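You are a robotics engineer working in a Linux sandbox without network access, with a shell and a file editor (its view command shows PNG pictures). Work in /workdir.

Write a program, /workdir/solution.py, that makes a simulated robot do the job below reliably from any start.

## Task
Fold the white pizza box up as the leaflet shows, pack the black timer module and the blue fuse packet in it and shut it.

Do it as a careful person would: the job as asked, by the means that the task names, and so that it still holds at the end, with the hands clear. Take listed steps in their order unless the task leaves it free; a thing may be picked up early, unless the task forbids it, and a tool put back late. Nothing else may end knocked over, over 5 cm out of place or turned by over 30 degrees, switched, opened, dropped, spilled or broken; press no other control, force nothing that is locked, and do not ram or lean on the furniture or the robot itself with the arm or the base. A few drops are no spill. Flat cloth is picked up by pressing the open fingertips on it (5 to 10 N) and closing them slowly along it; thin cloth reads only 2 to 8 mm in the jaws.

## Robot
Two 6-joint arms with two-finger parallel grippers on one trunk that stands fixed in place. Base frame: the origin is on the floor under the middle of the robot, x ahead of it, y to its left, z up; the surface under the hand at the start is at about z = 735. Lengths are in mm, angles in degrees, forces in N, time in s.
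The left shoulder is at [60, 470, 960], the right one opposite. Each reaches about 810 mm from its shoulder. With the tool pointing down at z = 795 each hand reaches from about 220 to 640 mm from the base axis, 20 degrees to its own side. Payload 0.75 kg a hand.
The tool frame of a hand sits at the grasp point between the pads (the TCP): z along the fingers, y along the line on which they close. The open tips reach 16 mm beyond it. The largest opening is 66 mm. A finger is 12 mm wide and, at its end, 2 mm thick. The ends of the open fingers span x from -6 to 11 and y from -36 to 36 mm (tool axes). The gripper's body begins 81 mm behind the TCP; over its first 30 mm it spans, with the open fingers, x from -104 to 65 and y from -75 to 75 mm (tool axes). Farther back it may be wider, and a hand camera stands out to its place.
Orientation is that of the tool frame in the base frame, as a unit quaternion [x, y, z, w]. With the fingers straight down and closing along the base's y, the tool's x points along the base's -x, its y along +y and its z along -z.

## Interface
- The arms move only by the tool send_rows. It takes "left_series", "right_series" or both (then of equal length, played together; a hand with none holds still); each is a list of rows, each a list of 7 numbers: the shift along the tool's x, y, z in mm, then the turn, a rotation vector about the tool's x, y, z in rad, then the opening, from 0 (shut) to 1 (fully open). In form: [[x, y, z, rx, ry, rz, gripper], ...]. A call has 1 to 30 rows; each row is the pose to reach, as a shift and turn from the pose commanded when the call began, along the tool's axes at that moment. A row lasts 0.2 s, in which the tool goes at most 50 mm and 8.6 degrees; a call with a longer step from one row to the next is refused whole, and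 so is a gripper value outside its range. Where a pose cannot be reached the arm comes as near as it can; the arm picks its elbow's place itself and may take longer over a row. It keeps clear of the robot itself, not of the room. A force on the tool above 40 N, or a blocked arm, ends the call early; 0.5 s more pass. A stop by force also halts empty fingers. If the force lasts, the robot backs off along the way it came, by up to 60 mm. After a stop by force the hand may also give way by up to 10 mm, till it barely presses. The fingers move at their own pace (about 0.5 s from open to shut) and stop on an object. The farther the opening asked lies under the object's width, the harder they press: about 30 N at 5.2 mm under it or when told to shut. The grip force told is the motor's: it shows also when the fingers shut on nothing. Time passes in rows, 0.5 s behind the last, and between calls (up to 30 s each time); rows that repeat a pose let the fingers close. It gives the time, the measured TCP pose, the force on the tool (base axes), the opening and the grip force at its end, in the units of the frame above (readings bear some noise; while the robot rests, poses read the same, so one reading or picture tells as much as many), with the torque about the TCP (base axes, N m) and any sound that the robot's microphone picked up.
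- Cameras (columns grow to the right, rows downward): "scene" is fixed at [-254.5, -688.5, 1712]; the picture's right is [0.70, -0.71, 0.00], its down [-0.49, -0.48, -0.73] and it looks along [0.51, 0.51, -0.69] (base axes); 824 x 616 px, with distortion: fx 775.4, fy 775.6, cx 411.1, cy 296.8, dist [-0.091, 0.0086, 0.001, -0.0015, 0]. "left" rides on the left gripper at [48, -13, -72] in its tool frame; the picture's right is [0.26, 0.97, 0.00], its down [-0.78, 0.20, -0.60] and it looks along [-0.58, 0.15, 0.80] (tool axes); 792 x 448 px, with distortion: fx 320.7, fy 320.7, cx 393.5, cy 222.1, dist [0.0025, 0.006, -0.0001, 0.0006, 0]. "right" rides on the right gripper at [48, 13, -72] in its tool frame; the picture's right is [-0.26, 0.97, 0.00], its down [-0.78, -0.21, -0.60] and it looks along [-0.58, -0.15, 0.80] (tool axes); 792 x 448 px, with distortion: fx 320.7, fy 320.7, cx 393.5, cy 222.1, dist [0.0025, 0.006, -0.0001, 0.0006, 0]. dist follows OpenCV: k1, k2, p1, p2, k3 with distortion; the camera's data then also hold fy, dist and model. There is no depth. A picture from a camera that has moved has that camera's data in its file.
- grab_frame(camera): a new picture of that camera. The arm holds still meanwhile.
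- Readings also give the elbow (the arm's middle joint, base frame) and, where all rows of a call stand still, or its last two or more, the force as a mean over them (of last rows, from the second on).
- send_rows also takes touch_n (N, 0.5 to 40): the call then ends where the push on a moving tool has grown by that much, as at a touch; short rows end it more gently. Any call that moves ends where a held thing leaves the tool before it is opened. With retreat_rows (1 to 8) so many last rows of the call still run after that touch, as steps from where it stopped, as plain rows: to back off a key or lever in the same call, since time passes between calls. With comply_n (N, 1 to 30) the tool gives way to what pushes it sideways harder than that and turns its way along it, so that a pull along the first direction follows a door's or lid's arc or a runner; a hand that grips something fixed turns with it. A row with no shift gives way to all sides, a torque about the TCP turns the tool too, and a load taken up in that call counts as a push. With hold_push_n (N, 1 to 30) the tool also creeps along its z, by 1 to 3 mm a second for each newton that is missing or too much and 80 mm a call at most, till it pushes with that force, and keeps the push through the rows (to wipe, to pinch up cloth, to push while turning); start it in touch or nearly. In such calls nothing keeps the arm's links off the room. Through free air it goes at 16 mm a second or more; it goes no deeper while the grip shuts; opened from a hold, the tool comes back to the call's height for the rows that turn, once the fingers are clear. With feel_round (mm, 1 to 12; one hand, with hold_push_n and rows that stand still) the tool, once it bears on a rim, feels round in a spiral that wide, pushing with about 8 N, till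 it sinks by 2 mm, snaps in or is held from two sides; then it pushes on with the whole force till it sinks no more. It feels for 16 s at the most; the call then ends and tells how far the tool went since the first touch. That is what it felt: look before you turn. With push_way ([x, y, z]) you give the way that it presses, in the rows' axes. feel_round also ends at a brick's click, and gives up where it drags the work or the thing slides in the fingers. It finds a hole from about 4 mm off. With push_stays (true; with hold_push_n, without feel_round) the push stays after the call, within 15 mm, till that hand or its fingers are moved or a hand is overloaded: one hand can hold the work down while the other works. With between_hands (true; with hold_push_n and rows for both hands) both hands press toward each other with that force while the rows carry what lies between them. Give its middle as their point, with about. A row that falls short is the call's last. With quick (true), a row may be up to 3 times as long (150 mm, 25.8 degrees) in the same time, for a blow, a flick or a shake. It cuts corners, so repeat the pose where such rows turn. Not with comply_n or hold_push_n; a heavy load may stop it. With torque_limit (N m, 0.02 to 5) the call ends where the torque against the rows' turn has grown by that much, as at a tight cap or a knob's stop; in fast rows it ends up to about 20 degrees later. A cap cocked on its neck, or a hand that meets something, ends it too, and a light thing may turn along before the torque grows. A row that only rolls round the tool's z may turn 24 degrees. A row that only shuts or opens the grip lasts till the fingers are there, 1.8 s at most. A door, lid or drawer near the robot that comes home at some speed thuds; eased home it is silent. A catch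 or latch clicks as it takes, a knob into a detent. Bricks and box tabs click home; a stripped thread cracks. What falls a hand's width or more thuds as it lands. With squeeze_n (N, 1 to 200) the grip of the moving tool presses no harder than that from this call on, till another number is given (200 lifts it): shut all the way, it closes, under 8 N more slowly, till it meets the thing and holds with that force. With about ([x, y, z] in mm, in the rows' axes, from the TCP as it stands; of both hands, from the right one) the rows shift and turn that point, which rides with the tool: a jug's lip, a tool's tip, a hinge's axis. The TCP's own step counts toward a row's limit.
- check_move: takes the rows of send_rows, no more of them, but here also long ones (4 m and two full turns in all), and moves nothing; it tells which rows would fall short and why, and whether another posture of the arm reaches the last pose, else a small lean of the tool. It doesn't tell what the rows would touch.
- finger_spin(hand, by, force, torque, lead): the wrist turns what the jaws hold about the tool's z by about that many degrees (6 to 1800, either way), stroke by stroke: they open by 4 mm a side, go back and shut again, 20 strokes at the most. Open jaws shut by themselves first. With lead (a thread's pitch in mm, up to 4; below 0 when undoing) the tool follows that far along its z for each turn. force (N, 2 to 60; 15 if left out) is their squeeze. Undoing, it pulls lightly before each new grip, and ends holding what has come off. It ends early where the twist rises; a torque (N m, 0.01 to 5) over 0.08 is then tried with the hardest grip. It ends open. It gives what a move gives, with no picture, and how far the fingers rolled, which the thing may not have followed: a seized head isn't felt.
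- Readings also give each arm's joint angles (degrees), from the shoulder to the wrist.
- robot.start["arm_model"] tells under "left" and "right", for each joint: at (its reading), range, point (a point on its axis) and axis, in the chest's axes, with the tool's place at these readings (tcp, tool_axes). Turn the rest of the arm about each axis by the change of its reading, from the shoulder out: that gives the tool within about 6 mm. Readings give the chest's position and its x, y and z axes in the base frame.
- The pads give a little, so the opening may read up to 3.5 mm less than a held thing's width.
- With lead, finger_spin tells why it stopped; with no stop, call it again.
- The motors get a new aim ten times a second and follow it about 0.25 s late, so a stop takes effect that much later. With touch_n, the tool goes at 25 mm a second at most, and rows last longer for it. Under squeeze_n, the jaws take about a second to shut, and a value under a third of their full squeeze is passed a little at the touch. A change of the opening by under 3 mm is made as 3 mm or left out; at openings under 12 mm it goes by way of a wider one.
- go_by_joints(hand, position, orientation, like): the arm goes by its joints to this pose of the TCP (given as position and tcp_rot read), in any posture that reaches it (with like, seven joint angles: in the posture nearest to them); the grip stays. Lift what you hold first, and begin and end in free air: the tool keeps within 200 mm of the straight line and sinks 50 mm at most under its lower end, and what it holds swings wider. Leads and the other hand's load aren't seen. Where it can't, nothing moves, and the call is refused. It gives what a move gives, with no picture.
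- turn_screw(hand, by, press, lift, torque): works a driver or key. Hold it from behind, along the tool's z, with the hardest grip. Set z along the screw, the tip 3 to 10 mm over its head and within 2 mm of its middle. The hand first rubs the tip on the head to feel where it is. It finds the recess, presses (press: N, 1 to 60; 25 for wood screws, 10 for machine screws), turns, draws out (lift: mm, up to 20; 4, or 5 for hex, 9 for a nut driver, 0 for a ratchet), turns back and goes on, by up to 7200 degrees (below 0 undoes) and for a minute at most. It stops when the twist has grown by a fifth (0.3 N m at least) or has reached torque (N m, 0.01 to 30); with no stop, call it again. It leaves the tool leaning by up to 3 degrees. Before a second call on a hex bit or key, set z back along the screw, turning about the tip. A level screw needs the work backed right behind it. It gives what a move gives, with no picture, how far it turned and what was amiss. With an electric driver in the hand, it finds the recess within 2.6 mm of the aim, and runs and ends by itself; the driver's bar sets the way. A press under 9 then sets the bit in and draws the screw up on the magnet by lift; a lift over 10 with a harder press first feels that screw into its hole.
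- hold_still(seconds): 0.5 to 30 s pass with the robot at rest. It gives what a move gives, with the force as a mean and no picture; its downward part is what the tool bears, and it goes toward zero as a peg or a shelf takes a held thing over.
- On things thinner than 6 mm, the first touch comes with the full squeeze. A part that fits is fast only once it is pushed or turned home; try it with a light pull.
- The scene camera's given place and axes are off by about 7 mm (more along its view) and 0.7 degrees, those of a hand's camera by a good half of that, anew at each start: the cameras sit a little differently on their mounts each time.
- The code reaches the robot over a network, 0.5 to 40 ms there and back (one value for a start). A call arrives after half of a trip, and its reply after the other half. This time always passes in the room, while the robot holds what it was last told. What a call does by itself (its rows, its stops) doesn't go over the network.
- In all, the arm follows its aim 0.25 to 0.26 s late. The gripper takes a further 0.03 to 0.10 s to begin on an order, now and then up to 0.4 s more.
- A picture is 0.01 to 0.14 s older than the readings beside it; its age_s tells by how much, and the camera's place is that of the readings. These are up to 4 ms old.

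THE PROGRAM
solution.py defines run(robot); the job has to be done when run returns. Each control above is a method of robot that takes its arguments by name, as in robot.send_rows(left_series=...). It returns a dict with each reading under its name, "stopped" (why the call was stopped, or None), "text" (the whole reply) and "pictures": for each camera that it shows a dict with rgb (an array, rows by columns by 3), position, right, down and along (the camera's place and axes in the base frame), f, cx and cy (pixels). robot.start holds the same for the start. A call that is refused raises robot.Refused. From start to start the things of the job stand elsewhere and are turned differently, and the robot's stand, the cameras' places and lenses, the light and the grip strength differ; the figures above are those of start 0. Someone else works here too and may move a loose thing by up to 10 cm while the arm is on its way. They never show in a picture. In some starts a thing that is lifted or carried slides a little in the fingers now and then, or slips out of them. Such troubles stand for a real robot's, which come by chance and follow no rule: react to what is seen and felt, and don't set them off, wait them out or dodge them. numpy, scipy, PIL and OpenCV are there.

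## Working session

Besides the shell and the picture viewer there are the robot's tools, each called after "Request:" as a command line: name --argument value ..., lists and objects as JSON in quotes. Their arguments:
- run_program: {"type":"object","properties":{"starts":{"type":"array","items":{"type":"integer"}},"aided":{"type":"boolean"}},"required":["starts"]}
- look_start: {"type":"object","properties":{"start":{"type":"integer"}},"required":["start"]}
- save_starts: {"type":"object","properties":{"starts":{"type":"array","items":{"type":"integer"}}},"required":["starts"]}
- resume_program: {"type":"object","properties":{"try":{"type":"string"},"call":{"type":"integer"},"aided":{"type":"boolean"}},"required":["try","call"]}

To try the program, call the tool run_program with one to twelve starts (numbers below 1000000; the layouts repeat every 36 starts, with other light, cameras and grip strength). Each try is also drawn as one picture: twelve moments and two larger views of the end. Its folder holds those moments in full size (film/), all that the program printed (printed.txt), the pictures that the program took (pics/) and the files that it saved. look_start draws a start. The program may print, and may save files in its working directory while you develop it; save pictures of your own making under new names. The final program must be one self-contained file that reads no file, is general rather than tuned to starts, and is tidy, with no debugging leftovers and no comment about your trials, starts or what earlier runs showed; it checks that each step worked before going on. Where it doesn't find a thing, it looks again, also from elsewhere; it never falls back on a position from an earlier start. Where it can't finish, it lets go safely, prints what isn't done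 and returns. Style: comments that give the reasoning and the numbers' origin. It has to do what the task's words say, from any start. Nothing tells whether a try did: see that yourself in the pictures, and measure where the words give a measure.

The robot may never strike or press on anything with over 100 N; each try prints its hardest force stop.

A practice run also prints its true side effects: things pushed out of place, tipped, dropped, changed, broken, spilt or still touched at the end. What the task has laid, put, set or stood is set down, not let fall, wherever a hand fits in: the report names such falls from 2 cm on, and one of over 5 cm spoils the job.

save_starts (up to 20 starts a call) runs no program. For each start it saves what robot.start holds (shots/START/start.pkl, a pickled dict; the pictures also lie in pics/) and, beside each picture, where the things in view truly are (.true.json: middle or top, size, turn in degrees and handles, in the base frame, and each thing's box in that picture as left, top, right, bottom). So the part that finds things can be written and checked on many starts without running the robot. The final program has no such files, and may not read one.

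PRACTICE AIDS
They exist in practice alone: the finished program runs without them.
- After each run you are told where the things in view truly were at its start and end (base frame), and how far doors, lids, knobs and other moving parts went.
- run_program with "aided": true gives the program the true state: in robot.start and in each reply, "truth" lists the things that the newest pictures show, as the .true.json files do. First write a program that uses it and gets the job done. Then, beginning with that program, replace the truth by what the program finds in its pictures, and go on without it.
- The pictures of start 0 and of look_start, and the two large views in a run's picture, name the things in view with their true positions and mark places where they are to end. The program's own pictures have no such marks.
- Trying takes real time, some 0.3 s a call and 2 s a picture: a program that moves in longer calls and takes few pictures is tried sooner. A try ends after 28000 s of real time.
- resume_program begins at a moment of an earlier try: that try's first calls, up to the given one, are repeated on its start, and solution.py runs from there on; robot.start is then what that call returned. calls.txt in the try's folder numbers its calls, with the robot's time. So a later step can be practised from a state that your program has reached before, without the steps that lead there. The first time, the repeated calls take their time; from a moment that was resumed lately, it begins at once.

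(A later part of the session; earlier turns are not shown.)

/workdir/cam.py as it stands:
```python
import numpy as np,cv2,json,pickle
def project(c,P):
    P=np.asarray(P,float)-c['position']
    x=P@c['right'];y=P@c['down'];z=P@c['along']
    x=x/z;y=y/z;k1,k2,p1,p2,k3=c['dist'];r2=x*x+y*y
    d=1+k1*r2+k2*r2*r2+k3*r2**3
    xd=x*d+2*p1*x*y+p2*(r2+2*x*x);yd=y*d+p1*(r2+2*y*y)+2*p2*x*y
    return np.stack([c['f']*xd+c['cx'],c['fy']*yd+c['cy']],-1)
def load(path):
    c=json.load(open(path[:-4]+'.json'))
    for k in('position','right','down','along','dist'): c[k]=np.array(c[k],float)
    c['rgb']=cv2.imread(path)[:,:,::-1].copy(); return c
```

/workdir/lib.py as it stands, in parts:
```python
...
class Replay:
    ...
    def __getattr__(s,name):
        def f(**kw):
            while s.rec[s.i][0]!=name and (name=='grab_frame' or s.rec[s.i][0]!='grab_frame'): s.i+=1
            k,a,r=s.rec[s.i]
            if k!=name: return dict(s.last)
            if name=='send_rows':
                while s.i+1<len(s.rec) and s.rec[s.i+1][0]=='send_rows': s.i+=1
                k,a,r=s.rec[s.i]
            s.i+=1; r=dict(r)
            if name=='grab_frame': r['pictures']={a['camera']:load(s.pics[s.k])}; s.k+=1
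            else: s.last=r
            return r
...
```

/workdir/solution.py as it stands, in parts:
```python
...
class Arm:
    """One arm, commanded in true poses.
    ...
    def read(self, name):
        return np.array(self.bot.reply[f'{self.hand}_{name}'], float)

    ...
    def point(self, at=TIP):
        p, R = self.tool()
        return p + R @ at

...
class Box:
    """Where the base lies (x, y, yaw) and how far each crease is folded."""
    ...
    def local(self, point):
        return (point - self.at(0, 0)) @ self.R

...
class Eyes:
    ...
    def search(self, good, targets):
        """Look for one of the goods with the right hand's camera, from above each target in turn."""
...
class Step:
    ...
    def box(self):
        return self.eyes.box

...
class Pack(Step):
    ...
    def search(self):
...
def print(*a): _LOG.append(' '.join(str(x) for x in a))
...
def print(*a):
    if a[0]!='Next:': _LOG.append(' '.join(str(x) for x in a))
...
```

```bash
cd /workdir; ./py tmp/t20.py 060_start188 583 598 x; ./py tmp/t20.py 060_start188 603 626 x; cat tmp/t61.py; cat tmp/t70.py
```

```text
583 send_ 27/27 t1360 | [  0.8 225.   89.6] w60 F[ 0.4 -0.4  1.5] | [  0.3 -58.4  67.8] w0 F[ 0.8 -0.4  1.7] l1 lf54 llw97 rlw94 ls90 rs90
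584 grab_ 0/0 t1360 | [  0.8 225.   89.6] w60 F[ 0.4 -0.4  1.5] | [  0.3 -58.4  67.8] w0 F[ 0.8 -0.4  1.7] l1 lf54 llw97 rlw94 ls90 rs90
585 send_ 0/6 t1362 | [  0.6 225.8  88.2] w60 F[ 1.3 -0.6  1.4] | [ -1.  -59.4  46.4] w0 F[-0.9 -1.4 17. ] l1 lf54 llw97 rlw94 ls90 rs90
586 grab_ 0/0 t1362 | [  0.6 225.8  88.2] w60 F[ 1.3 -0.6  1.4] | [ -1.  -59.4  46.4] w0 F[-0.9 -1.4 17. ] l1 lf54 llw97 rlw94 rs90
587 send_ 4/0 t1364 | [ -1.3 207.1  70.5] w60 F[0.2 0.1 0.3] | [ -0.9 -59.2  46.5] w0 F[-1.6 -1.2 16.2] l1 lf54 llw97 rlw94 rs90
588 send_ 30/0 t1370 | [-5.2 27.6 72.9] w60 F[ 1.  -0.7  3.9] | [ -0.7 -59.2  46.6] w0 F[-1.3 -2.9 17.9] bw86 l65 lf44 llw97 rlw94
589 send_ 8/0 t1372 | [-3.2 35.2 68.3] w53 F[-15.8   7.5  21.4] | [ -0.8 -59.3  46.4] w0 F[-0.6 -2.4 17.4] bw91 l58 lf57 llw97 rlw94
590 send_ 0/11 t1375 | [ 0.6 34.9 69.2] w53 F[-6.9  3.2 15.4] | [  0.6 -70.4 114. ] w0 F[-0.3 -0.6 -2.5] bw91 l58 lf54 llw97 rlw94 rs90
591 send_ 2/2 t1376 | [ 1.  35.  69.2] w53 F[-6.5  2.8 14.7] | [ -0.8 -59.5 108.5] w0 F[-1.6 -2.3  1.5] bw91 l58 lf54 llw97 rlw94
592 send_ 2/2 t1377 | [ 1.5 35.6 67.1] w52 F[-4.5 -2.4 24.5] | [  0.4 -58.  109.4] w0 F[-0.8 -2.3  1.1] bw89 l72 lf54 llw97 rlw94
593 send_ 2/2 t1378 | [ 1.8 37.6 65.3] w51 F[-4.5 -2.6 26.9] | [  0.6 -58.6 108. ] w0 F[-0.3  0.8  1.9] bw86 l85 lf52 llw97 rlw94
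594 send_ 2/2 t1379 | [ 2.3 37.5 65.8] w51 F[-8.3 -2.7 26.7] | [ -0.2 -59.2 107.7] w0 F[-1.1 -0.5  0. ] bw86 l85 lf52 llw97 rlw94
595 send_ 2/2 t1380 | [ 5.  40.1 65.8] w52 F[-8.8 -3.2 22.2] | [ -0.  -60.6  98. ] w0 F[0.5 0.4 1.8] bw86 l85 lf52 llw97 rlw94
596 send_ 2/2 t1380 | [13.9 73.3 41.5] w54 F[-1.5 -0.   1.5] | [  1.6 -61.2  97.3] w0 F[0.3 1.1 1.3] bw81 l65 lf47 llw97 rlw93 rs90
597 send_ 9/9 t1383 | [ -7.1  63.3 123.1] w66 F[ 0.4 -0.4 -2.5] | [  7.7 -81.9 169. ] w14 F[-0.9 -0.4 -2.2] bw51 l46 lf54 llw97 rlw93
598 send_ 30/30 t1390 | [-87.5 125.6 270.8] w66 F[ 1.8 -0.6 -0.8] | [   1.6 -119.2  271.1] w66 F[-0.1  0.6 -2.1] bw51 l46 lf54 llw97 rlw93 rs90
603 send_ 5/5 t1425 | [ -3.1 148.8 137.4] w60 F[-0.2 -0.2  1.3] | [ -0.2 -55.9  67.5] w0 F[0.3 0.1 1.9] l46 lf54 llw97 rlw93 ls90 rs90
604 grab_ 0/0 t1425 | [ -3.1 148.8 137.4] w60 F[-0.2 -0.2  1.3] | [ -0.2 -55.9  67.5] w0 F[0.3 0.1 1.9] l46 lf54 llw97 rlw93 ls90 rs90
605 send_ 0/6 t1427 | [ -2.8 148.6 137.6] w60 F[-0.3 -0.3  1.4] | [ -1.6 -57.1  46.7] w0 F[-2.  -0.6 15.7] l46 lf54 llw97 rlw93 ls90 rs90
606 grab_ 0/0 t1427 | [ -2.8 148.6 137.6] w60 F[-0.3 -0.3  1.4] | [ -1.6 -57.1  46.7] w0 F[-2.  -0.6 15.7] l46 lf54 llw97 rlw93 rs90
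607 send_ 4/0 t1428 | [ -0.5 104.5 120.2] w60 F[-2.9  2.6  1. ] | [ -1.4 -57.   46.8] w0 F[-1.5 -0.5 16.9] bw51 l46 lf54 llw97 rlw93 rs90
608 send_ 24/0 t1433 | [-1.4 45.1 50.2] w55 F[-4.6  6.4  5.6] | [ -1.3 -56.9  46.9] w0 F[-1.  -1.7 17. ] bw85 l69 lf56 llw96 rlw90
609 send_ 0/10 t1436 | [-0.8 45.  48.2] w54 F[-2.2  1.1  2.1] | [ -0.7 -68.3 114.2] w0 F[-0.6 -1.4 -2.2] bw84 l72 lf44 llw96 rlw90 rs90
610 send_ 2/2 t1437 | [-0.8 45.  48.2] w54 F[-2.5  1.7  2.7] | [ -0.2 -59.5 107.3] w0 F[-1.7 -4.2  1.2] bw84 l72 lf44 llw96 rlw90
611 send_ 2/2 t1438 | [-0.3 44.7 48.9] w54 F[-0.   0.2 -1.1] | [ -0.6 -58.2 108.4] w0 F[-0.7 -1.1 -0.9] bw84 l71 lf44 llw96 rlw90 rs90
612 send_ 2/2 t1439 | [-0.  45.  51.5] w54 F[ 3.4 -2.6 -1.7] | [ -0.7 -58.1 108.6] w0 F[-0.9 -0.  -0.6] bw84 l68 lf44 llw96 rlw90 rs90
613 send_ 2/2 t1440 | [-0.2 46.5 49.8] w55 F[ 1.8 -1.7  0.9] | [  2.2 -58.3 109.8] w0 F[0.6 0.8 0.5] bw83 l70 lf44 llw96 rlw90 rs90
614 send_ 2/2 t1440 | [-0.7 46.9 49. ] w54 F[1.1 0.7 1.8] | [  1.1 -62.4  97.5] w0 F[0.1 1.3 2.1] bw84 l70 lf44 llw96 rlw90
615 send_ 2/2 t1441 | [-0.1 46.7 50.2] w54 F[-2.8  2.5  0.5] | [  0.6 -62.3  89.4] w0 F[-0.7  0.4  1.9] bw84 l70 lf44 llw96 rlw90
616 send_ 2/2 t1442 | [ 0.4 45.  51.4] w54 F[-0.2  1.3  1. ] | [  0.3 -60.9  90.4] w0 F[-1.5 -0.3 -0.1] bw84 l69 lf45 llw96 rlw90
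617 send_ 2/2 t1443 | [-0.6 45.1 48.7] w54 F[-0.8  2.5  2.4] | [  2.6 -57.8  84.6] w0 F[-2.  -3.6  2.2] bw84 l71 lf52 llw96 rlw90
618 send_ 2/2 t1444 | [-2.  44.5 48.5] w54 F[-1.3  2.1  1. ] | [  2.6 -54.9  78.2] w0 F[-2.6 -3.9  2.7] bw84 l72 lf66 llw96 rlw90
619 send_ 2/2 t1445 | [-2.6 44.2 48.3] w55 F[-1.1  3.7  1.1] | [  2.  -51.2  73.4] w0 F[-1.4 -6.4  2.7] bw84 l73 lf82 llw96 rlw90
620 send_ 2/2 t1446 | [-2.5 45.1 47.8] w55 F[-0.7  5.8  0.1] | [  2.3 -46.9  71.6] w0 F[-2.1 -9.3  2.7] bw84 l73 lf96 llw96 rlw90
621 send_ 2/2 t1447 | [-3.3 44.  48. ] w55 F[-0.6  6.1 -2.5] | [  0.9 -46.   69.7] w0 F[-0.9 -5.7  1.3] bw84 l73 lf101 llw96 rlw90
622 send_ 2/2 t1448 | [-0.2 42.2 47.9] w55 F[-5.9  9.6  5.2] | [ -0.3 -46.9  62.7] w0 F[ 0.1 -2.   2.2] bw85 l74 lf108 llw96 rlw90
623 send_ 2/2 t1449 | [-0.4 41.7 45.9] w55 F[-3.3  5.4  4.8] | [ -2.9 -48.4  53.4] w0 F[ 0.7 -2.1  1.3] bw85 l77 lf108 llw95 rlw90
624 send_ 2/2 t1450 | [-0.1 40.8 46.3] w55 F[3.  1.4 6.2] | [ -3.8 -49.1  52.7] w0 F[-0.3 -2.4  1.2] bw85 l77 lf106 llw95 rlw90
625 send_ 2/2 t1451 | [-2. 43. 42.] w55 F[-0.1  2.1  5.3] | [ -4.  -49.2  52.6] w0 F[ 0.3 -3.4  0.4] bw86 l81 lf101 llw95 rlw90
626 send_ 2/2 t1452 | [-1.6 43.6 40.7] w55 F[-4.1  4.7  4.3] | [ -2.5 -50.   48. ] w0 F[ 0.9 -2.9  1.5] bw86 l84 lf96 llw95 rlw90
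from lib import *
import lib;from lib import _B
for d in sorted(sum((glob.glob(f'/workdir/runs/{r}_*') for r in sys.argv[1:]),[])):
    try: rec=pickle.load(open(d+'/rec.pkl','rb'));st=pickle.load(open(d+'/state.pkl','rb'))
    except Exception: continue
    src=open(d+'/solution.py').read();n0=int(re.search(r'RESUME=\((\d+)',src)[1]) if 'RESUME=(' in src else 0
    M=sorted(st['marks'])
    for m0,m1 in zip(M,M[1:]):
        if 'lid' not in st['marks'][m1][2] or 'flap' not in st['marks'][m1][2] or m1<n0+5: continue
        out=[];T={};box=Box(*st['truth'][m0]);reply={}
        for i,(k,kw,r) in enumerate(rec,n0+1):
            reply.update(r)
            for e in r.get('truth') or []: T[e['name'].replace('white pizza box ','')]=e
            if m0<i<m1 and k=='send_rows' and len(kw.get('left_series',[]))==len(kw.get('right_series',[]))==2:
                s=f"{T['back wall']['now']+T['lid']['now']:.0f}/{T['lid flap']['now']:.0f}"
                if not out or out[-1]!=s: out.append(s)
        a=st['truth'][m1][1];print(d[-11:].replace('_start','.'),m1,'OK ' if a['back']+a['lid']>180 else 'BAD',' '.join(out))
from lib import *
run=sys.argv[1]
d=glob.glob(f'/workdir/runs/{run}*')[0];rec=pickle.load(open(d+'/rec.pkl','rb'));st=pickle.load(open(d+'/state.pkl','rb'))
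for n in map(int,sys.argv[2:]):
    m=max(k for k in st['marks'] if k<=int(sys.argv[2]));box=Box(*st['truth'][m])
    k,kw,r=rec[n-1]
    if not r.get('truth'): continue
    print(n,k,end=' ')
    for e in r['truth']:
        if 'pizza' in e['name'] and 'ear' not in e['name'] and 'inside' not in e['name']:
            p=e.get('centre');q=e.get('pivot')
            print(e['name'][15:],np.round(box.local(np.array(q or p,float)),0),e.get('now',e.get('tilt')),end=' |')
    print()
```

```bash
cd /workdir; cat > tmp/t82.py <<'E'
from lib import *
import lib;from lib import _B
# end of the lead in each Shut: fingertip middle in the box frame
for d in sorted(sum((glob.glob(f'/workdir/runs/{r}_*') for r in sys.argv[1:]),[])):
    try: rec=pickle.load(open(d+'/rec.pkl','rb'));st=pickle.load(open(d+'/state.pkl','rb'))
    except Exception: continue
    src=open(d+'/solution.py').read();n0=int(re.search(r'RESUME=\((\d+)',src)[1]) if 'RESUME=(' in src else 0
    M=sorted(st['marks'])
    for m0,m1 in zip(M,M[1:]):
        if 'lid' not in st['marks'][m1][2] or 'flap' not in st['marks'][m1][2] or m1<n0+5: continue
        out=[];T={};box=Box(*st['truth'][m0]);reply={};grabs=0
        for i,(k,kw,r) in enumerate(rec,n0+1):
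            reply.update(r)
            for e in r.get('truth') or []: T[e['name'].replace('white pizza box ','')]=e
            if not m0+2<i<m1: continue
            if k=='grab_frame': grabs+=1;continue
            if grabs==2 and k=='send_rows':
                hs=[h for h in('left','right') if h+'_series' in kw]
                if not out: lead=hs[0];out.append(lead[0]);continue
                if hs!=[lead]: break
                bot=type('B',(),{})();bot.reply=reply;arm=Arm(bot,lead);arm.cal=st['cal'][lead=='right']
                out.append(f"{len(kw[lead+'_series'])}:{box.local(arm.point())[1:]} F{(np.array(reply[lead+'_ft_force'])@box.R)[1:]} {T['back wall']['now']:.0f}/{T['lid']['now']:.0f}")
        a=st['truth'][m1][1];print(d[-12:].replace('_start','.'),m1,'OK ' if a['back']+a['lid']>180 else 'BAD',f"{st['truth'][m0][1]['back']+st['truth'][m0][1]['lid']:.0f}",' '.join(out))
E
./py tmp/t82.py 053 054 055 056 057 060
```

```text
/053.51 617 BAD 42 r 30:[35.3 72.8] F[-4.4  0.3] 91/56 8:[46.5 49.4] F[8.1 7.4] 91/61
/053.51 646 OK  84 r 27:[46.  51.1] F[6.  6.3] 88/64
/053.52 600 BAD 48 l 30:[37.7 70.2] F[-2.6  2.4] 91/55 7:[45.1 48.8] F[5.1 6. ] 91/60
/053.52 631 OK  94 l 27:[43.8 49.7] F[6.9 6.5] 90/60
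/053.55 602 BAD 46 
/053.55 625 BAD 46 l 30:[38.6 68.9] F[-3.1  1.4] 91/56 7:[45.1 48.8] F[6.9 7.9] 91/61
/053.55 654 OK  94 l 27:[45.4 49.6] F[7.4 6.2] 90/61
/053.58 725 BAD 42 r 30:[36.1 74. ] F[-4.   1.1] 91/55 8:[46.6 48.9] F[5.9 6.3] 91/61
/053.58 760 OK  83 r 28:[47.8 49.6] F[6.1 5.4] 91/60
/053.60 599 BAD 46 l 30:[38.  70.1] F[-4.   1.8] 91/55 7:[45.6 48.8] F[5.2 7.2] 91/60
/053.60 628 OK  96 l 27:[45.3 48.8] F[4.8 3.7] 91/60
/053.61 762 BAD 47 l 30:[37.9 65.8] F[-1.3  2.6] 91/59 7:[43.8 49.6] F[2.  2.3] 88/64
/053.61 793 OK  85 l 27:[44.  50.4] F[1.9 2.3] 87/65
/055.36 621 OK  46 l 30:[38.9 69.5] F[-2.8  1.6] 91/54 7:[45.9 47.2] F[5.8 6.5] 91/61
/055.40 542 OK  45 l 30:[41.6 67.4] F[-5.   0.9] 91/57 7:[48.9 47.2] F[6.6 5.8] 91/61
/055.53 679 BAD 46 l 30:[36.6 68.8] F[-3.3  1.1] 91/58 7:[42.3 49.1] F[3.5 4.8] 91/64
/055.53 709 BAD 97 l 24:[44.9 47.2] F[2.6 2.7] 85/72
/055.53 739 OK  110 l 24:[44.1 48.2] F[3.5 2.3] 85/71
/055.59 626 OK  41 l 30:[33.3 74.7] F[-5.1  1.1] 91/54 8:[45.5 47.9] F[2.6 5. ] 91/61
/055.63 558 OK  45 l 30:[39.2 69.8] F[-3.8  1.6] 91/54 7:[45.1 48.1] F[6.7 8.1] 91/60
/055.65 675 OK  38 l 30:[26.2 77.3] F[-0.7  3.7] 91/56 9:[42.6 49.3] F[1.4 3. ] 91/62
/055.66 623 BAD 39 l 30:[30.  77.4] F[-4.1  0.7] 91/54 9:[44.7 48.1] F[3.7 6.2] 91/63
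/055.66 635 BAD 163 l 8:[40.1 43.8] F[ 8.7 38. ] 91/72
/055.66 650 BAD 163 l 8:[40.4 45.7] F[11.4 37.7] 91/72
/055.66 671 BAD 97 
/055.66 702 OK  97 l 24:[45.4 48.4] F[3.1 3. ] 85/71
/055.67 592 OK  48 l 30:[38.2 70.4] F[-4.3  0.8] 91/55 7:[45.3 47.1] F[3.4 4.2] 91/62
/055.68 529 OK  51 l 30:[44.5 64.2] F[-3.9  1.8] 91/55 6:[45.5 47. ] F[3.5 4.4] 91/61
/055.69 556 OK  34 r 30:[27.8 83.3] F[-5.2  1. ] 91/53 10:[47.4 49.5] F[5.6 7.4] 91/60
/055.70 573 BAD 37 l 30:[30.5 77.9] F[-4.8  0.9] 91/54 9:[47.1 49.1] F[9.3 8.4] 91/59
/055.70 605 OK  86 l 27:[43.6 53.1] F[9.1 8.1] 86/62
/055.71 550 BAD 38 l 30:[27.6 77.8] F[-3.6  0.4] 91/55 9:[44.  48.2] F[6.6 6.8] 91/62
/055.71 577 OK  94 l 25:[44.5 48.5] F[3.7 3.4] 85/70
/056.37 557 OK  46 l 30:[38.5 68.8] F[-3.2  1. ] 91/55 7:[44.4 49.3] F[5.4 5.7] 91/60
/056.38 610 OK  43 l 30:[34.7 73.5] F[-4.2  0.5] 91/56 8:[47.9 48.6] F[10.   9.3] 91/61
/056.39 669 OK  45 l 30:[40.2 69.9] F[-3.4  1.1] 91/54 7:[48.3 46.4] F[8.1 5.6] 91/61
/056.41 493 OK  50 l 30:[46.4 64.3] F[-4.1  1.8] 91/56 6:[46.8 48.1] F[8.2 7.2] 91/61
/056.42 579 OK  47 l 30:[38.  69.1] F[-3.8  1. ] 91/56 7:[45.  47.3] F[6.3 5.2] 91/62
/056.45 511 OK  46 l 30:[39.5 69.5] F[-3.7  0.7] 91/54 7:[46.5 46.2] F[3.1 4.5] 91/61
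/056.51 533 OK  43 r 30:[36.9 72.8] F[-4.8  0.9] 91/56 8:[47.5 50.9] F[9.5 7.8] 91/59
/056.53 719 OK  45 l 30:[37.1 69.4] F[-2.4  1.1] 91/57 7:[42.6 51.4] F[2.2 4.4] 90/63
/056.64 637 OK  45 l 30:[43.4 69.6] F[-4.3  0.8] 91/53 7:[48.2 48.3] F[2.9 4.7] 91/60
/056.66 640 OK  46 l 30:[40.4 69. ] F[-4.1  0.9] 91/55 7:[47.4 45.6] F[3.9 4. ] 91/63
/056.70 573 BAD 47 l 30:[40.7 68.4] F[-5.1  0.2] 91/57 7:[46.3 51.3] F[9.3 8.8] 91/59
/056.70 576 BAD 77 
/056.70 579 BAD 77 
/056.70 582 BAD 77 
/056.70 585 BAD 77 
/056.71 539 OK  41 l 30:[33.7 71.6] F[-3.7  1.9] 91/56 8:[45.8 47.4] F[5.6 5.7] 91/62
/057.70 604 OK  47 l 30:[41.1 68.4] F[-5.   1.4] 91/57 7:[47.1 50.7] F[6.4 7.9] 91/60
060.149 577 OK  44 l 30:[34.9 74.4] F[-3.2  0.5] 91/53 8:[43.8 51. ] F[8.  9.1] 91/58
060.152 637 OK  46 l 30:[41.2 68.6] F[-4.  -0.4] 91/55 7:[46.4 50.6] F[5.1 7. ] 91/58
060.185 559 OK  46 l 30:[41.2 68.8] F[-5.1  1.3] 91/56 7:[47.2 49.9] F[10.4  8.7] 91/59
060.188 599 BAD 41 l 30:[27.6 72.9] F[-0.7  3.9] 86/65 8:[35.2 68.3] F[ 7.5 21.4] 91/58
060.188 632 OK  97 l 24:[45.1 50.2] F[6.4 5.6] 85/69
```

```bash
cd /workdir; cat lib.py | head -60; cat src/d_vision.py
```

```text
import glob
exec(''.join(open(f).read() for f in sorted(glob.glob('/workdir/src/[a-y]_*.py'))))
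import pickle,json,time,sys
np.set_printoptions(precision=1,suppress=True,linewidth=200)
from cam import load
def draw(view,box,k=1):
    im=cv2.resize(np.uint8(view.rgb)[...,::-1],None,fx=k,fy=k,interpolation=cv2.INTER_CUBIC);e=Edges(view,box,2)
    for p,c in zip(e.pixel,e.confirmed()): cv2.circle(im,tuple(np.int32(((p+.5)*k-.5)*16)),int(16*1.2),(0,200,0) if c else (0,0,255),-1,cv2.LINE_AA,4)
    return im
class Replay:
    """Plays back a recorded try, whatever the arguments."""
    class Refused(Exception): pass
    def __init__(s,run):
        s.dir=sorted(glob.glob(f'/workdir/runs/{run}*'),key=len)[0]; s.rec=pickle.load(open(s.dir+'/rec.pkl','rb')); s.i=0
        s.pics=[p for p in sorted(glob.glob(s.dir+'/pics/*.png'),key=lambda p:int(p.split('/')[-1].split('_')[0])) if not p.split('/')[-1].startswith('000')]; s.k=0
        s.start=dict(s.rec[0][2])
    def __getattr__(s,name):
        def f(**kw):
            while s.rec[s.i][0]!=name and (name=='grab_frame' or s.rec[s.i][0]!='grab_frame'): s.i+=1
            k,a,r=s.rec[s.i]
            if k!=name: return dict(s.last)
            if name=='send_rows':
                while s.i+1<len(s.rec) and s.rec[s.i+1][0]=='send_rows': s.i+=1
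                k,a,r=s.rec[s.i]
            s.i+=1; r=dict(r)
            if name=='grab_frame': r['pictures']={a['camera']:load(s.pics[s.k])}; s.k+=1
            else: s.last=r
            return r
        return f
def frames_of(run):
    """All grabbed pictures of a try: (call, camera, picture, last readings, truth so far)."""
    r=Replay(run); out=[]; reply={}; truth={}
    for i,(k,a,x) in enumerate(r.rec):
        reply={**reply,**x}
        for e in x.get('truth') or []: truth={**truth,e['name'].replace('white pizza box ',''):dict(e,n=i+1)}
        if k=='grab_frame': out.append((i+1,a['camera'],r.pics[r.k],reply,truth)); r.k+=1
    return out
class _B: pass
def looks(run):
    """{call: (views, last box, result, true box)} for each look of a try."""
    d=sorted(glob.glob(f'/workdir/runs/{run}*'))[0];st=pickle.load(open(d+'/state.pkl','rb'));F=frames_of(run);out={}
    n0=min(st['marks']) if not F or F[0][0]<min(st['marks']) and 'RESUME=(' in open(d+'/solution.py').read() else 0
    n0=int(re.search(r'RESUME=\((\d+)',open(d+'/solution.py').read())[1]) if n0 else 0
    def view(n):
        (_,c,p,reply,_),=[f for f in F if f[0]+n0==n];bot=_B();bot.reply=reply;arm=Arm(bot,c);arm.cal=st['cal'][c=='right'];return View(load(p),*arm.camera())
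    for n,(place,angle,result,stage) in st['marks'].items():
        try: out[n]=([view(n+1),view(n+2)],Box(place,angle),result,Box(*st['truth'][n]) if n in st.get('truth',{}) else None)
        except ValueError: pass
    return out
def pic(run,n):
    """View and state of call n of a try."""
    d=sorted(glob.glob(f'/workdir/runs/{run}*'),key=len)[0];st=pickle.load(open(d+'/state.pkl','rb'));F=frames_of(d.split('/')[-1]+'/')if 0 else frames_of(d.split('/')[-1])
    src=open(d+'/solution.py').read();n0=int(re.search(r'RESUME=\((\d+)',src)[1]) if 'RESUME=(' in src else 0
    (_,c,p,reply,truth),=[f for f in F if f[0]+n0==n];bot=_B();bot.reply=reply;arm=Arm(bot,c);arm.cal=st['cal'][c=='right'];return View(load(p),*arm.camera()),st,arm,truth
TN={'white pizza box':('base',0,0),'front wall':('front',0,-83.2),'wall top':('top',0,-108.2),'inner wall':('inner',0,-132.5),'back wall':('back',0,83.3),'lid':('lid',0,161.3),'lid flap':('flap',0,234.9)}
for w,s,t in(('left',-1,'-'),('right',1,'+')):
    TN.update({w+' side':('side'+t,s*113.2,0),w+' front ear':('front ear'+t,s*113,-85.3),w+' back ear':('back ear'+t,s*113,82.6),w+' lid wing':('wing'+t,s*102.7,164)})
def truth_box(T,st):
    last=max(e['n'] for e in T.values());b=T['white pizza box']
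    box=Box((*b['centre'][:2],b['yaw']),{TN[n][0]:e['now'] for n,e in T.items() if n in TN and 'now' in e})


# ---------------------------------------------------------------- seeing the box
class View:
    """A picture, with the camera's position p and axes R (right, down, along)."""

    def __init__(self, picture, p=None, R=None):
        self.picture, self.rgb = picture, np.float32(picture['rgb'])
        self.p = np.array(picture['position'], float) if p is None else p
        self.R = np.column_stack([picture[axis] for axis in ('right', 'down', 'along')]) if R is None else R
        grey = cv2.GaussianBlur(self.rgb.mean(2), (0, 0), .6)
        self.white = max(np.percentile(grey, 98), 150)
        # Logarithms, so that an edge counts the same in shadow. Brown cut edges are darkest in blue.
        self.bright, self.blue = np.log(grey + 8), np.log(cv2.GaussianBlur(self.rgb[..., 2], (0, 0), .6) + 8)
        # The robot is black and, unlike a cut edge or a slot, broad.
        robot = cv2.morphologyEx(np.uint8(grey < .3 * self.white), cv2.MORPH_OPEN, np.ones((9, 9), np.uint8))
        self.clear = 1 - cv2.dilate(robot, np.ones((11, 11), np.uint8))

    def move(self, change):
        self.p, self.R = self.p + change[:3], rmat(change[3:]) @ self.R

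    def project(self, points):
        x, y, depth = np.moveaxis((points - self.p) @ self.R, -1, 0)
        x, y = (np.clip(c / np.maximum(depth, 1), -1.6, 1.6) for c in (x, y))
        (k1, k2, p1, p2, k3), r2, lens = self.picture['dist'], x * x + y * y, self.picture
        radial = 1 + r2 * (k1 + r2 * (k2 + r2 * k3))
        return np.stack([lens['f'] * (x * radial + 2 * p1 * x * y + p2 * (r2 + 2 * x * x)) + lens['cx'],
                         lens['fy'] * (y * radial + 2 * p2 * x * y + p1 * (r2 + 2 * y * y)) + lens['cy']], -1)

    def sees(self, pixels):
        return sample(self.clear, pixels, 0, 'constant') > 0


def sample(image, pixels, order=1, mode='nearest'):
    return map_coordinates(image, [pixels[..., 1], pixels[..., 0]], order=order, mode=mode)


def outline_points():
    """Points 6 mm apart along all outlines: panel, (u, v, 0), outward direction, and the panel whose
    crease runs there (-1 on a cut edge)."""
    found = []
    for i, ring in [*enumerate(panel[3] for panel in PANELS.values()), *((0, slot) for slot in SLOTS)]:
        joined = [j for j in range(len(NAMES)) if i == PARENT[j] or j == PARENT[i]] if ring not in SLOTS else []
        for a, b in zip(np.array(ring), np.roll(ring, -1, 0)):
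            out, count = unit(np.array([b[1] - a[1], a[0] - b[0]])), int(norm(b - a) / 6)
            for point in (a + (b - a) * (k + .5) / count for k in range(count)):
                crease = max((max(i, j) for j in joined if covers(NAMES[j], point + out)), default=-1)
                found.append((i, *point, 0, *out, 0, crease))
    found = np.array(found)
    return found[:, 0].astype(int), found[:, 1:4], found[:, 4:7], found[:, 7].astype(int)


EDGE_PANEL, EDGE_POINT, EDGE_OUT, EDGE_CREASE = outline_points()
CORNER = np.array([-140, -160])    # (u, v) of the first cell of the 1 mm masks of the panels
MASKS = np.array([cv2.fillPoly(np.zeros((420, 281), np.uint8), [np.int32(np.round(panel[3] - CORNER))], 1)
                  for panel in PANELS.values()], bool)


def card_on_ray(eye, points, R, t):
    """For every panel and point: how far behind the point the line of sight meets that panel (nan: nowhere)."""
    eyes, rays = np.einsum('pi,pij->pj', eye - t, R), unit(points - eye) @ R
    far = -eyes[:, 2:] / np.where(np.abs(rays[..., 2]) < 1e-6, 1e-6, rays[..., 2])
    cell = np.clip(eyes[:, None, :2] + far[..., None] * rays[..., :2] - CORNER + .5, 0, [280, 419]).astype(int)
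    met = MASKS[np.arange(len(R))[:, None], cell[..., 1], cell[..., 0]]
    return np.where(met, far - norm(points - eye, axis=1), np.nan)


class Edges:
    """The edges that a view should show of a box, and how the picture answers across each of them.

    A face that looks up is lit, so its border is a step from bright to darker. Of a steep panel the
    cut edge itself is seen, as a dark line.
    """

    def __init__(self, view, box, reach, panels=None):
        pick = np.arange(len(EDGE_PANEL)) if panels is None else np.flatnonzero(panels[EDGE_PANEL])
        (R, t), panel, crease = box.frames(), EDGE_PANEL[pick], EDGE_CREASE[pick]
        middle = t[panel] + np.einsum('nij,nj->ni', R[panel], EDGE_POINT[pick])
        out, inner, eye = np.einsum('nij,nj->ni', R[panel], EDGE_OUT[pick]), R[panel, :, 2], unit(view.p - middle)
        facing, cut = (eye * inner).sum(1), (eye * out).sum(1)
        face = inner * np.sign(facing)[:, None]
        step = (face[:, 2] > .45) & (np.abs(facing) > .3)
        # Creases are rounded, so their outer edge lies short of the corner.
        points = middle + CARD / 2 * np.where(crease[:, None] >= 0, .7 * (face + out), face * step[:, None])
        ridge = (facing < -.55) & (face[:, 2] > .8) & (np.array([box.angle[name] for name in NAMES])[crease] > 60)
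        other = np.arange(len(NAMES))[:, None] != panel
        ahead, beyond = (np.where(other, card_on_ray(view.p, points + out * d, R, t), np.nan) for d in (-1, 3.5))
        pixel, scale = view.project(points), view.picture['f'] / norm(view.p - points, axis=1)
        along = view.project(points + np.cross(inner, out)) - pixel
        good = view.sees(pixel) & (norm(along, axis=1) > .4 * scale) & ~(ahead < -3).any(0) & ~(beyond < -5).any(0)
        good &= np.where(crease >= 0, ridge, np.where(step, np.isnan(beyond).all(0) | (cut > .6), cut > .4))
        self.view, self.panel, self.points = view, panel[good], points[good]
        self.pixel, along, step = pixel[good], along[good], step[good]
        across = unit(along[:, ::-1] * [1, -1])
        across *= np.sign(((view.project(self.points + out[good]) - self.pixel) * across).sum(1))[:, None]
        # Pixels that an edge moves across itself for each mm that its point moves along x, y and z.
        self.gain = np.column_stack([((view.project(self.points + d) - self.pixel) * across).sum(1) for d in (X, Y, Z)])
        self.offsets = np.arange(-reach, reach + .1, .5)
        line = self.pixel[:, None] + across[:, None] * self.offsets[:, None]
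        half = np.where(step, 1.1, cut[good] * scale[good] * CARD / 2 + 1.3)[:, None, None] * across[:, None]

        def profile(image, rows, side):
            """Averaged over 6 mm of edge, about the pitch of the flutes that show in a cut."""
            return sum(sample(image, (line + side * half + along[:, None] * d)[rows]) for d in (-2.2, 0, 2.2)) / 3
        contrast = np.zeros(line.shape[:2])
        contrast[step] = profile(view.bright, step, -1) - profile(view.bright, step, 1)
        before, centre, after = (profile(view.blue, ~step, side) for side in (-1, 0, 1))
        contrast[~step] = .7 * np.minimum(before, after) + .15 * (before + after) - centre
        self.answer = np.maximum(contrast, 0) / (np.abs(contrast) + .2) * view.sees(line)

    def peaks(self):
        """Strength and exact offset of the local maxima of the answers."""
        a, b, c = self.answer[:, :-2], self.answer[:, 1:-1], self.answer[:, 2:]
        strength = np.where((b > a) & (b >= c), np.maximum(b - .2, 0), 0)
        return strength, self.offsets[1:-1] + np.clip(.25 * (c - a) / np.maximum(2 * b - a - c, 1e-6), -.25, .25)

    def confirmed(self):
        """Which edges the picture shows within about a pixel of where they should be."""
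        strength, offset = self.peaks()
        return ((strength > .12) & (np.abs(offset) < 1.3)).any(1)

    def by_box(self, box):
        """Pixels that each edge moves per mm or degree of x, y, yaw and each crease."""
        R, t = box.frames()
        axes, hinges = np.einsum('pij,pj->pi', R, AXIS), t + np.einsum('pij,pj->pi', R, CREASE)
        axes[0] = Z
        swing = np.radians(np.cross(axes[:, None], self.points - hinges[:, None]))
        return np.column_stack([self.gain[:, :2], ((swing * self.gain).sum(2) * CARRIES[:, self.panel]).T])

    def by_camera(self):
        return -np.column_stack([self.gain, np.radians(np.cross(self.points - self.view.p, self.gain))])


def fit_edges(edges, slopes, prior, spread, widths):
    """The change of parameters that lays the edges on nearby peaks, looked for in narrowing windows,
    and its information matrix. `prior` and `spread` are what is expected of that change."""
    strength, offset = (np.vstack(part) for part in zip(*(e.peaks() for e in edges)))
    change, pull = np.zeros(len(prior)), np.diag(1 / np.square(spread))
    for width in np.repeat(widths, 3):
        weight = strength * np.exp(-.5 * ((offset - (slopes @ change)[:, None]) / width) ** 2)
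        total = weight.sum(1) + 1e-9
        trust = slopes.T * total / (total + .1) / max(width, 1) ** 2
        information = trust @ slopes + pull
        change = np.linalg.solve(information, trust @ ((weight * offset).sum(1) / total) + pull @ prior)
    return change, information


def search_place(views, box, shift, turn, blur, panels=None):
    """The best place for the box on a grid of shifts and turns, forgiving `blur` pixels."""
    edges = [Edges(view, box, 1.2 * shift + 3 * turn, panels) for view in views]
    answer = maximum_filter1d(np.vstack([e.answer for e in edges]), int(4 * blur) + 1, axis=1)
    slopes = np.vstack([e.by_box(box)[:, :3] for e in edges])
    shifts = np.arange(-(shift // (1.5 * blur)), shift // (1.5 * blur) + 1) * 1.5 * blur
    grid = np.array(list(product(shifts, shifts, np.linspace(-turn, turn, 2 * int(turn / blur * 1.5) + 1))))
    scores = np.zeros(len(grid))
    for slope, row in zip(slopes, answer):
        scores += np.interp(grid @ slope, edges[0].offsets, row, 0, 0)
    return box.but(place=box.place + grid[scores.argmax()])


def merit(views, box, panels=None, reach=1.):
    """Edges that are within `reach` pixels of where the box has them count for it, missing ones against it."""
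    return sum(np.clip(Edges(view, box, reach, panels).answer.max(1) * 5 - 1.2, -1, 1).sum() for view in views)


def search_angles(views, box, name, choices, price=.03, reach=1.):
    """The box with each of several sets of angles, those first that the pictures show best.
    Each degree of change has its price in merit."""
    def score(angles):
        change = sum(abs(angle - box.angle[crease]) for crease, angle in angles.items())
        return merit(views, box.but(angles), CARRIES[NAMES.index(name)], reach) - price * change
    return [box.but(angles) for angles in sorted(choices, key=score, reverse=True)]


def search_crease(views, box, name, price):
    angles = np.arange(-10, 93, 2) if name in ('front', 'back', 'lid') else np.arange(-12, 125, 3)
    return search_angles(views, box, name, [{name: a} for a in angles], price)[0]


def refine(views, box, spread, widths, place_spread=(20, 20, 10), sway=np.zeros((0, 6))):
    """Fit place and creases together. `spread` tells how far each crease may be from where it is,
    and the rows of `sway` how far the cameras may be shifted and turned."""
    box, spread = box.but(box.locked()), {**spread, **dict.fromkeys(box.locked(), .01)}
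    expected = np.array([*box.place, *(box.angle[name] for name in NAMES[1:]), *[0] * len(sway)])
    state, spread = expected.copy(), [*place_spread, *(spread.get(name, 1.5) for name in NAMES[1:]), *[1] * len(sway)]
    for window in (widths, (1, .7)):
        edges = [Edges(view, box, 2 * widths[0] + 2) for view in views]
        slopes = np.vstack([np.hstack([e.by_box(box), e.by_camera() @ sway.T]) for e in edges])
        change = fit_edges(edges, slopes, expected - state, spread, window)[0]
        state += change
        box = Box(state[:3], zip(NAMES[1:], state[3:]))
        for view in views:
            view.move(change[len(NAMES) + 2:] @ sway)
    return box


def refine_close(view, box, loose, fingertip):
    """The same for a close view. In a cramped posture the hand may be tipped by a degree about its fingertips."""
    tips = [[*np.radians(np.cross(axis, view.p - fingertip)), *axis] for axis in (.6 * X, .6 * Y)]
    return refine([view], box, dict.fromkeys(loose, 4), (9, 6, 4, 2.5), (2, 2, 1), np.array([[*Z, 0, 0, 0], *tips]))


def agreement(views, box):
    """For each panel, how many of its edge points the views confirm and how many they should."""
    edges = [Edges(view, box, 2) for view in views]
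    panel, confirmed = np.concatenate([e.panel for e in edges]), np.concatenate([e.confirmed() for e in edges])
    return np.bincount(panel, confirmed, len(NAMES)), np.bincount(panel, minlength=len(NAMES))


def locate_camera(view, box, doubt):
    """Move a view's camera, which may be off by `doubt` mm at the box, till the box fits the picture.
    Returns the information matrix of its shift and turn."""
    found = search_place([view], box, doubt, doubt / 9, 1 + doubt / 20)
    view.p, view.R = box.origin + box.R @ found.R.T @ (view.p - found.origin), box.R @ found.R.T @ view.R
    for widths in ((3 + doubt / 12, 4, 3), (3, 2, 1.4), (1, .7)):
        edges = Edges(view, box, 2 * widths[0] + 2)
        change, information = fit_edges([edges], edges.by_camera(), np.zeros(6), [30] * 3 + [5] * 3, widths)
        view.move(change)
    return information


def fit_front(views, box):
    """The front wall's three creases have to be looked for together: latched, or sprung back part way."""
    curls = ((0, 0), (30, 8), (54, 8), (54, 32), (54, 48), (42, 62))
    loose = [dict(zip(ROLLED, (front, *curl))) for curl in curls for front in range(0, 70, 2)]
    boxes = [box.but(ROLLED), *search_angles(views, box, 'front', loose, reach=1.5)[:4]]
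    return max((refine(views, b, dict.fromkeys(ROLLED, 10), (3, 2)) for b in boxes), key=lambda b: merit(views, b))


def fit_lid(views, box):
    """Likewise the back wall and the lid, which show few edges of their own once the wings stand up."""
    loose = [{'back': back, 'lid': lid} for back in range(4, 53, 8) for lid in np.arange(-4, 70, 2.5)]
    boxes = [refine(views, b, {'back': 5, 'lid': 5}, (4, 3, 2)) for b in search_angles(views, box, 'back', loose, reach=2.5)[:5]]
    boxes = [box.but(SHUT), *(search_crease(views, b, 'flap', .1) for b in boxes)]
    return max((refine(views, b, dict.fromkeys(SHUT, 3), (3, 2)) for b in boxes), key=lambda b: merit(views, b))


def fit_creases(views, box, names):
    """Look for these creases over their whole range, and for any other whose panel is not where it was."""
    for price in (.03, .4):
        if 'top' in names or 'front' in names and box.rolled:
            box, names = fit_front(views, box), set(names) - set(ROLLED)
        if 'back' in names and box.total('wing-', 'wing+') > 140:
            box, names = fit_lid(views, box), set(names) - set(SHUT)
        for name in sorted(set(names) - set(box.locked()), key=NAMES.index):
            box = search_crease(views, box, name, price)
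        box = refine(views, box, {**dict.fromkeys(NAMES, 2.5), **dict.fromkeys(names, 6)}, (2.5, 1.6))
        confirmed, expected = agreement(views, box)
        names = {NAMES[j] for i in np.flatnonzero((expected >= 6) & (confirmed < .5 * expected)) for j in family(i)[:-1]}
        if not names:
            break
    return box


def track(views, box, result):
    """The box that the views show, given the last one and the angles that some creases should have now.

    The search spreads out from the last place, since the box may have slipped or been moved.
    """
    shifts = np.array(list(product(range(-110, 111, 55), range(-110, 111, 55), (0, -22, 22))))
    shifts, found = shifts[np.argsort(norm(shifts * [1, 1, 2], axis=1))], []

    def share(candidate):
        confirmed, expected = (n.sum() for n in agreement(views, candidate))
        return confirmed / max(expected, 50)
    for group in (shifts[:1], shifts[1:19], shifts[19:]):
        guesses = [refine(views, search_place(views, box.but(angles, box.place + shift), 36, 13, 2.5), dict.fromkeys(result, 8), (4, 3, 2))
                   for shift in group for angles in ([result, {}] if result else [{}])]
        for guess in sorted(guesses, key=share, reverse=True)[:2]:
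            found.append(fit_creases(views, guess, result))
        if max(map(share, found)) > .75:
            break
    best = max(found, key=lambda candidate: merit(views, candidate))
    # The shut box shows mostly thin edges, of which fewer are confirmed.
    return best.but(place=(*best.place[:2], wrap(best.place[2]))) if share(best) > (.5 if best.shut else .6) else None
```

```bash
cd /workdir; sed -n '/^class Eyes/,$p' src/e_room.py; cat runs/059_start149/pics/499_right.json
```

```text
class Eyes:
    """Keeps track of the box."""
    # Errors to expect in Arm.cal, from the robot's description.
    CAL_SPREAD = np.repeat([2.5, 4, .4, 5, .6], [6, 3, 3, 3, 2])

    def __init__(self, bot):
        self.bot, self.box, self.room, self.alarmed = bot, Box(), None, False
        self.posts = {arm: list(posts(arm)) for arm in bot.arms}

    def view(self, camera):
        picture = self.bot.call('grab_frame', camera=camera)['pictures'][camera]
        return View(picture) if camera == 'scene' else View(picture, *getattr(self.bot, camera).camera())

    def aside(self, *arms):
        self.bot.travel({arm: parked(arm) for arm in arms}, 200)

    def lookouts(self, box, changed=(), rank=0):
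        """The two lookouts, one for each hand, that show a box best, above all the creases that have changed."""
        points, weight = box.points()[::3], 1 + 3 * CARRIES[[NAMES.index(name) for name in changed]].any(0)[POINT_PANEL[::3]]
        shown = []
        for arm in self.bot.arms:
            place, axes = MOUNT[arm.hand]
            rays = points - np.array([pose.p + pose.R @ place for pose in self.posts[arm]])[:, None]
            x, y, depth = np.moveaxis(rays @ np.array([pose.R @ axes for pose in self.posts[arm]]), -1, 0)
            # The open fingers leave a strip along the top of the picture and a band down its middle.
            free = (np.abs(x) < 1.1 * depth) & (np.abs(y) < .64 * depth) & ((y < -.27 * depth) | (np.abs(x) < .28 * depth))
            shown.append(free * np.minimum(-unit(rays)[..., 2], .85) ** 2 / np.maximum(depth, 300))
        firsts = np.argsort(-shown[0] @ weight)[rank * 25:][:25]
        worth = np.array([np.sqrt(shown[0][i] + shown[1]) @ weight for i in firsts])
        i, j = np.unravel_index(np.argsort(-worth, axis=None)[rank * 200], worth.shape)
        return {arm: self.posts[arm][k] for arm, k in zip(self.bot.arms, (firsts[i], j))}

    def calibration_poses(self, arm, count):
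        """Views of the blank that differ from each other as much as the joints allow."""
        poses = []
        for v, tilt, side, roll, distance in product((-20, 110), (0, 20, 42), (-60, 0, 60), range(-150, 151, 30), (220, 330)):
            target = self.box.at(0, v)
            out = outward(arm, target)
            pose = viewing(arm, target, leaning(Rz(side) @ out, tilt, np.cross(Z, out)) @ Rz(roll), distance)
            # The hand stays on the robot's side of the blank's far edge, where nothing can stand.
            near = pose.balls()[:, 0].max() < self.box.at(0, 50)[0] + 90
            if near and reachable(arm, pose, 10) and pose.point[2] > target[2] + distance * .7:
                poses.append(pose)
        q = np.array([arm.joints_for(pose) for pose in poses]) * [3, 2, 2, 1, 1.5, .6]
        chosen = [int(norm(q - q.mean(0), axis=1).argmin())]
        while len(chosen) < count:
            chosen.append(int(cdist(q, q[chosen]).min(1).argmax()))
        return [poses[i] for i in sorted(chosen, key=lambda i: q[i, 5])]

    def shot(self, arm, doubt, boxes):
        """Take a picture and measure where its camera is, relative to the blank. None if nothing fits."""
        view = self.view(arm.hand)
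        p, R = view.p, view.R
        for box in boxes(view):
            for tip in (0 * X, 4 * X, -4 * X, 4 * Y, -4 * Y):
                view.p, view.R = box.at(0, 50) + rmat(tip) @ (p - box.at(0, 50)), rmat(tip) @ R
                information = locate_camera(view, box, doubt)
                confirmed, expected = (n.sum() for n in agreement([view], box))
                if confirmed > max(50, .85 * expected):
                    # The arm itself repeats to about 0.3 mm and 0.1 degrees, however sharp the picture is.
                    doubts = np.linalg.inv(information) * .25 + np.diag(np.repeat([.3, .1], 3) ** 2)
                    self.box = box
                    return dict(arm=arm, q=arm.q, view=view, p=box.local(view.p), R=box.R.T @ view.R,
                                weight=np.linalg.cholesky(np.linalg.inv(doubts)).T)

    def fit_arms(self, shots):
        """Find the arms' errors and the blank's place that explain the shots. Returns each shot's misfit."""
        arms = [arm for arm in self.bot.arms if any(shot['arm'] is arm for shot in shots)]

        def misfits(x):
            box, cals, out = Box(x[:3]), dict(zip(arms, x[3:].reshape(-1, 17))), []
            for shot in shots:
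                p, R = shot['arm'].camera(shot['q'], cals[shot['arm']])
                out += [*shot['weight'] @ [*(p - box.at(*shot['p'])), *rvec(R @ shot['R'].T @ box.R.T)]]
            return np.concatenate([out, (x[:3] - self.box.place) / [25, 25, 3], *(c / self.CAL_SPREAD for c in cals.values())])
        fit = least_squares(misfits, np.concatenate([self.box.place, *(arm.cal for arm in arms)]), method='lm')
        self.box = Box(fit.x[:3])
        for arm, cal in zip(arms, fit.x[3:].reshape(-1, 17)):
            arm.cal = cal
            arm.goal = Pose(arm.point(), arm.tool()[1], TIP, arm.goal.width)
        return norm(fit.fun[:6 * len(shots)].reshape(-1, 6), axis=1)

    def calibrate(self):
        """Find the flat blank, calibrate both arms on it and map the table."""
        left, right = self.bot.arms
        for attempt in range(3):
            self.aside(left, right)
            guesses, shots = outline_matches(self.view('scene'), Box()), []
            self.box = guesses[0] if attempt != 1 else Box((420, 40, 0))
            for arm in (left, right):
                own = []
                for pose in [self.lookouts(self.box)[arm], *self.calibration_poses(arm, 9)]:
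                    self.bot.travel({arm: pose}, 90)
                    shot = self.shot(arm, 70 if len(own) < 2 else 30,
                                     lambda view: [self.box] + ([] if shots + own else guesses + outline_matches(view, Box())))
                    if shot:
                        own.append(shot)
                        self.fit_arms(own)
                self.aside(arm)
                shots += own
            # Shots that disagree mean that the blank was moved meanwhile.
            misfit = self.fit_arms(shots) if shots else []
            if all(sum(shot['arm'] is arm and m < 8 for shot, m in zip(shots, misfit)) >= 7 for arm in (left, right)):
                for shot in shots:
                    shot['view'].p, shot['view'].R = self.box.at(*shot['p']), self.box.R @ shot['R']
                self.room = Room([shot['view'] for shot in shots], self.box)
                return
        raise Trouble('the blank was not found')

    def lies_well(self):
        return lying_room(self.room, self.box, self.box.place[None])[0] > 4

    def headroom(self, result=()):
        """A height at which the fingertips pass over the box."""
        return max(*(box.points()[:, 2].max() - TABLE + 35 for box in (self.box, self.box.but(result))), 70)

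    def glance(self, arm, loose=(), strict=False):
        """Check and sharpen the box's place with the camera of a hand that is already near it."""
        view = self.view(arm.hand)
        box = refine_close(view, self.box, loose, arm.point())
        confirmed, expected = (n.sum() for n in agreement([view], box))
        if confirmed > .6 * expected:
            self.box = box
        if strict:
            # A second alarm in a row is ignored: the look from above has then found the box in place.
            self.alarmed = not self.alarmed and expected > 15 and confirmed < .45 * expected
            if self.alarmed:
                raise Trouble('the box is no longer where it was')

    def look(self, result, rank, turn):
        """Find the box again from above, after a step that should have brought its creases to `result`."""
        self.bot.travel(self.lookouts(self.box.but(result), result, rank), self.headroom(result))
        box = track([self.view(arm.hand) for arm in self.bot.arms], self.box.but(place=self.box.place + [0, 0, turn]), result)
        if box is None:
            raise Trouble('the box was not seen')
        self.box = box

    def search(self, good, targets):
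        """Look for one of the goods with the right hand's camera, from above each target in turn."""
        arm, card = self.bot.right, self.box.standing()[None]
        for target in (np.array([*xy[:2], TABLE]) for xy in targets):
            out = outward(arm, target)
            poses = (viewing(arm, target, leaning(out, tilt, np.cross(Z, out)) @ Rz(roll), distance)
                     for tilt, distance, roll in product((10, 25, 40), (260, 330), (0, 45, -45, 90, -90)))
            pose = next((x for x in poses if reachable(arm, x) and gaps(x.balls()[None], card)[0, 0] > 15), None)
            if pose:
                self.bot.travel({arm: pose}, self.headroom())
                if good.find(self.view('right'), target, self.box):
                    return
        raise Trouble(f'the {good.name} was not found')
{"position": [364.1, -183.0, 1027.2], "right": [-0.8963, -0.358, -0.2617], "down": [-0.4359, 0.6022, 0.6688], "along": [-0.0818, 0.7136, -0.6959], "f": 320.7, "cx": 393.5, "cy": 222.1, "fy": 320.7, "dist": [0.0025, 0.006, -0.0001, 0.0006, 0], "model": "radial", "age_s": 0.02}
```

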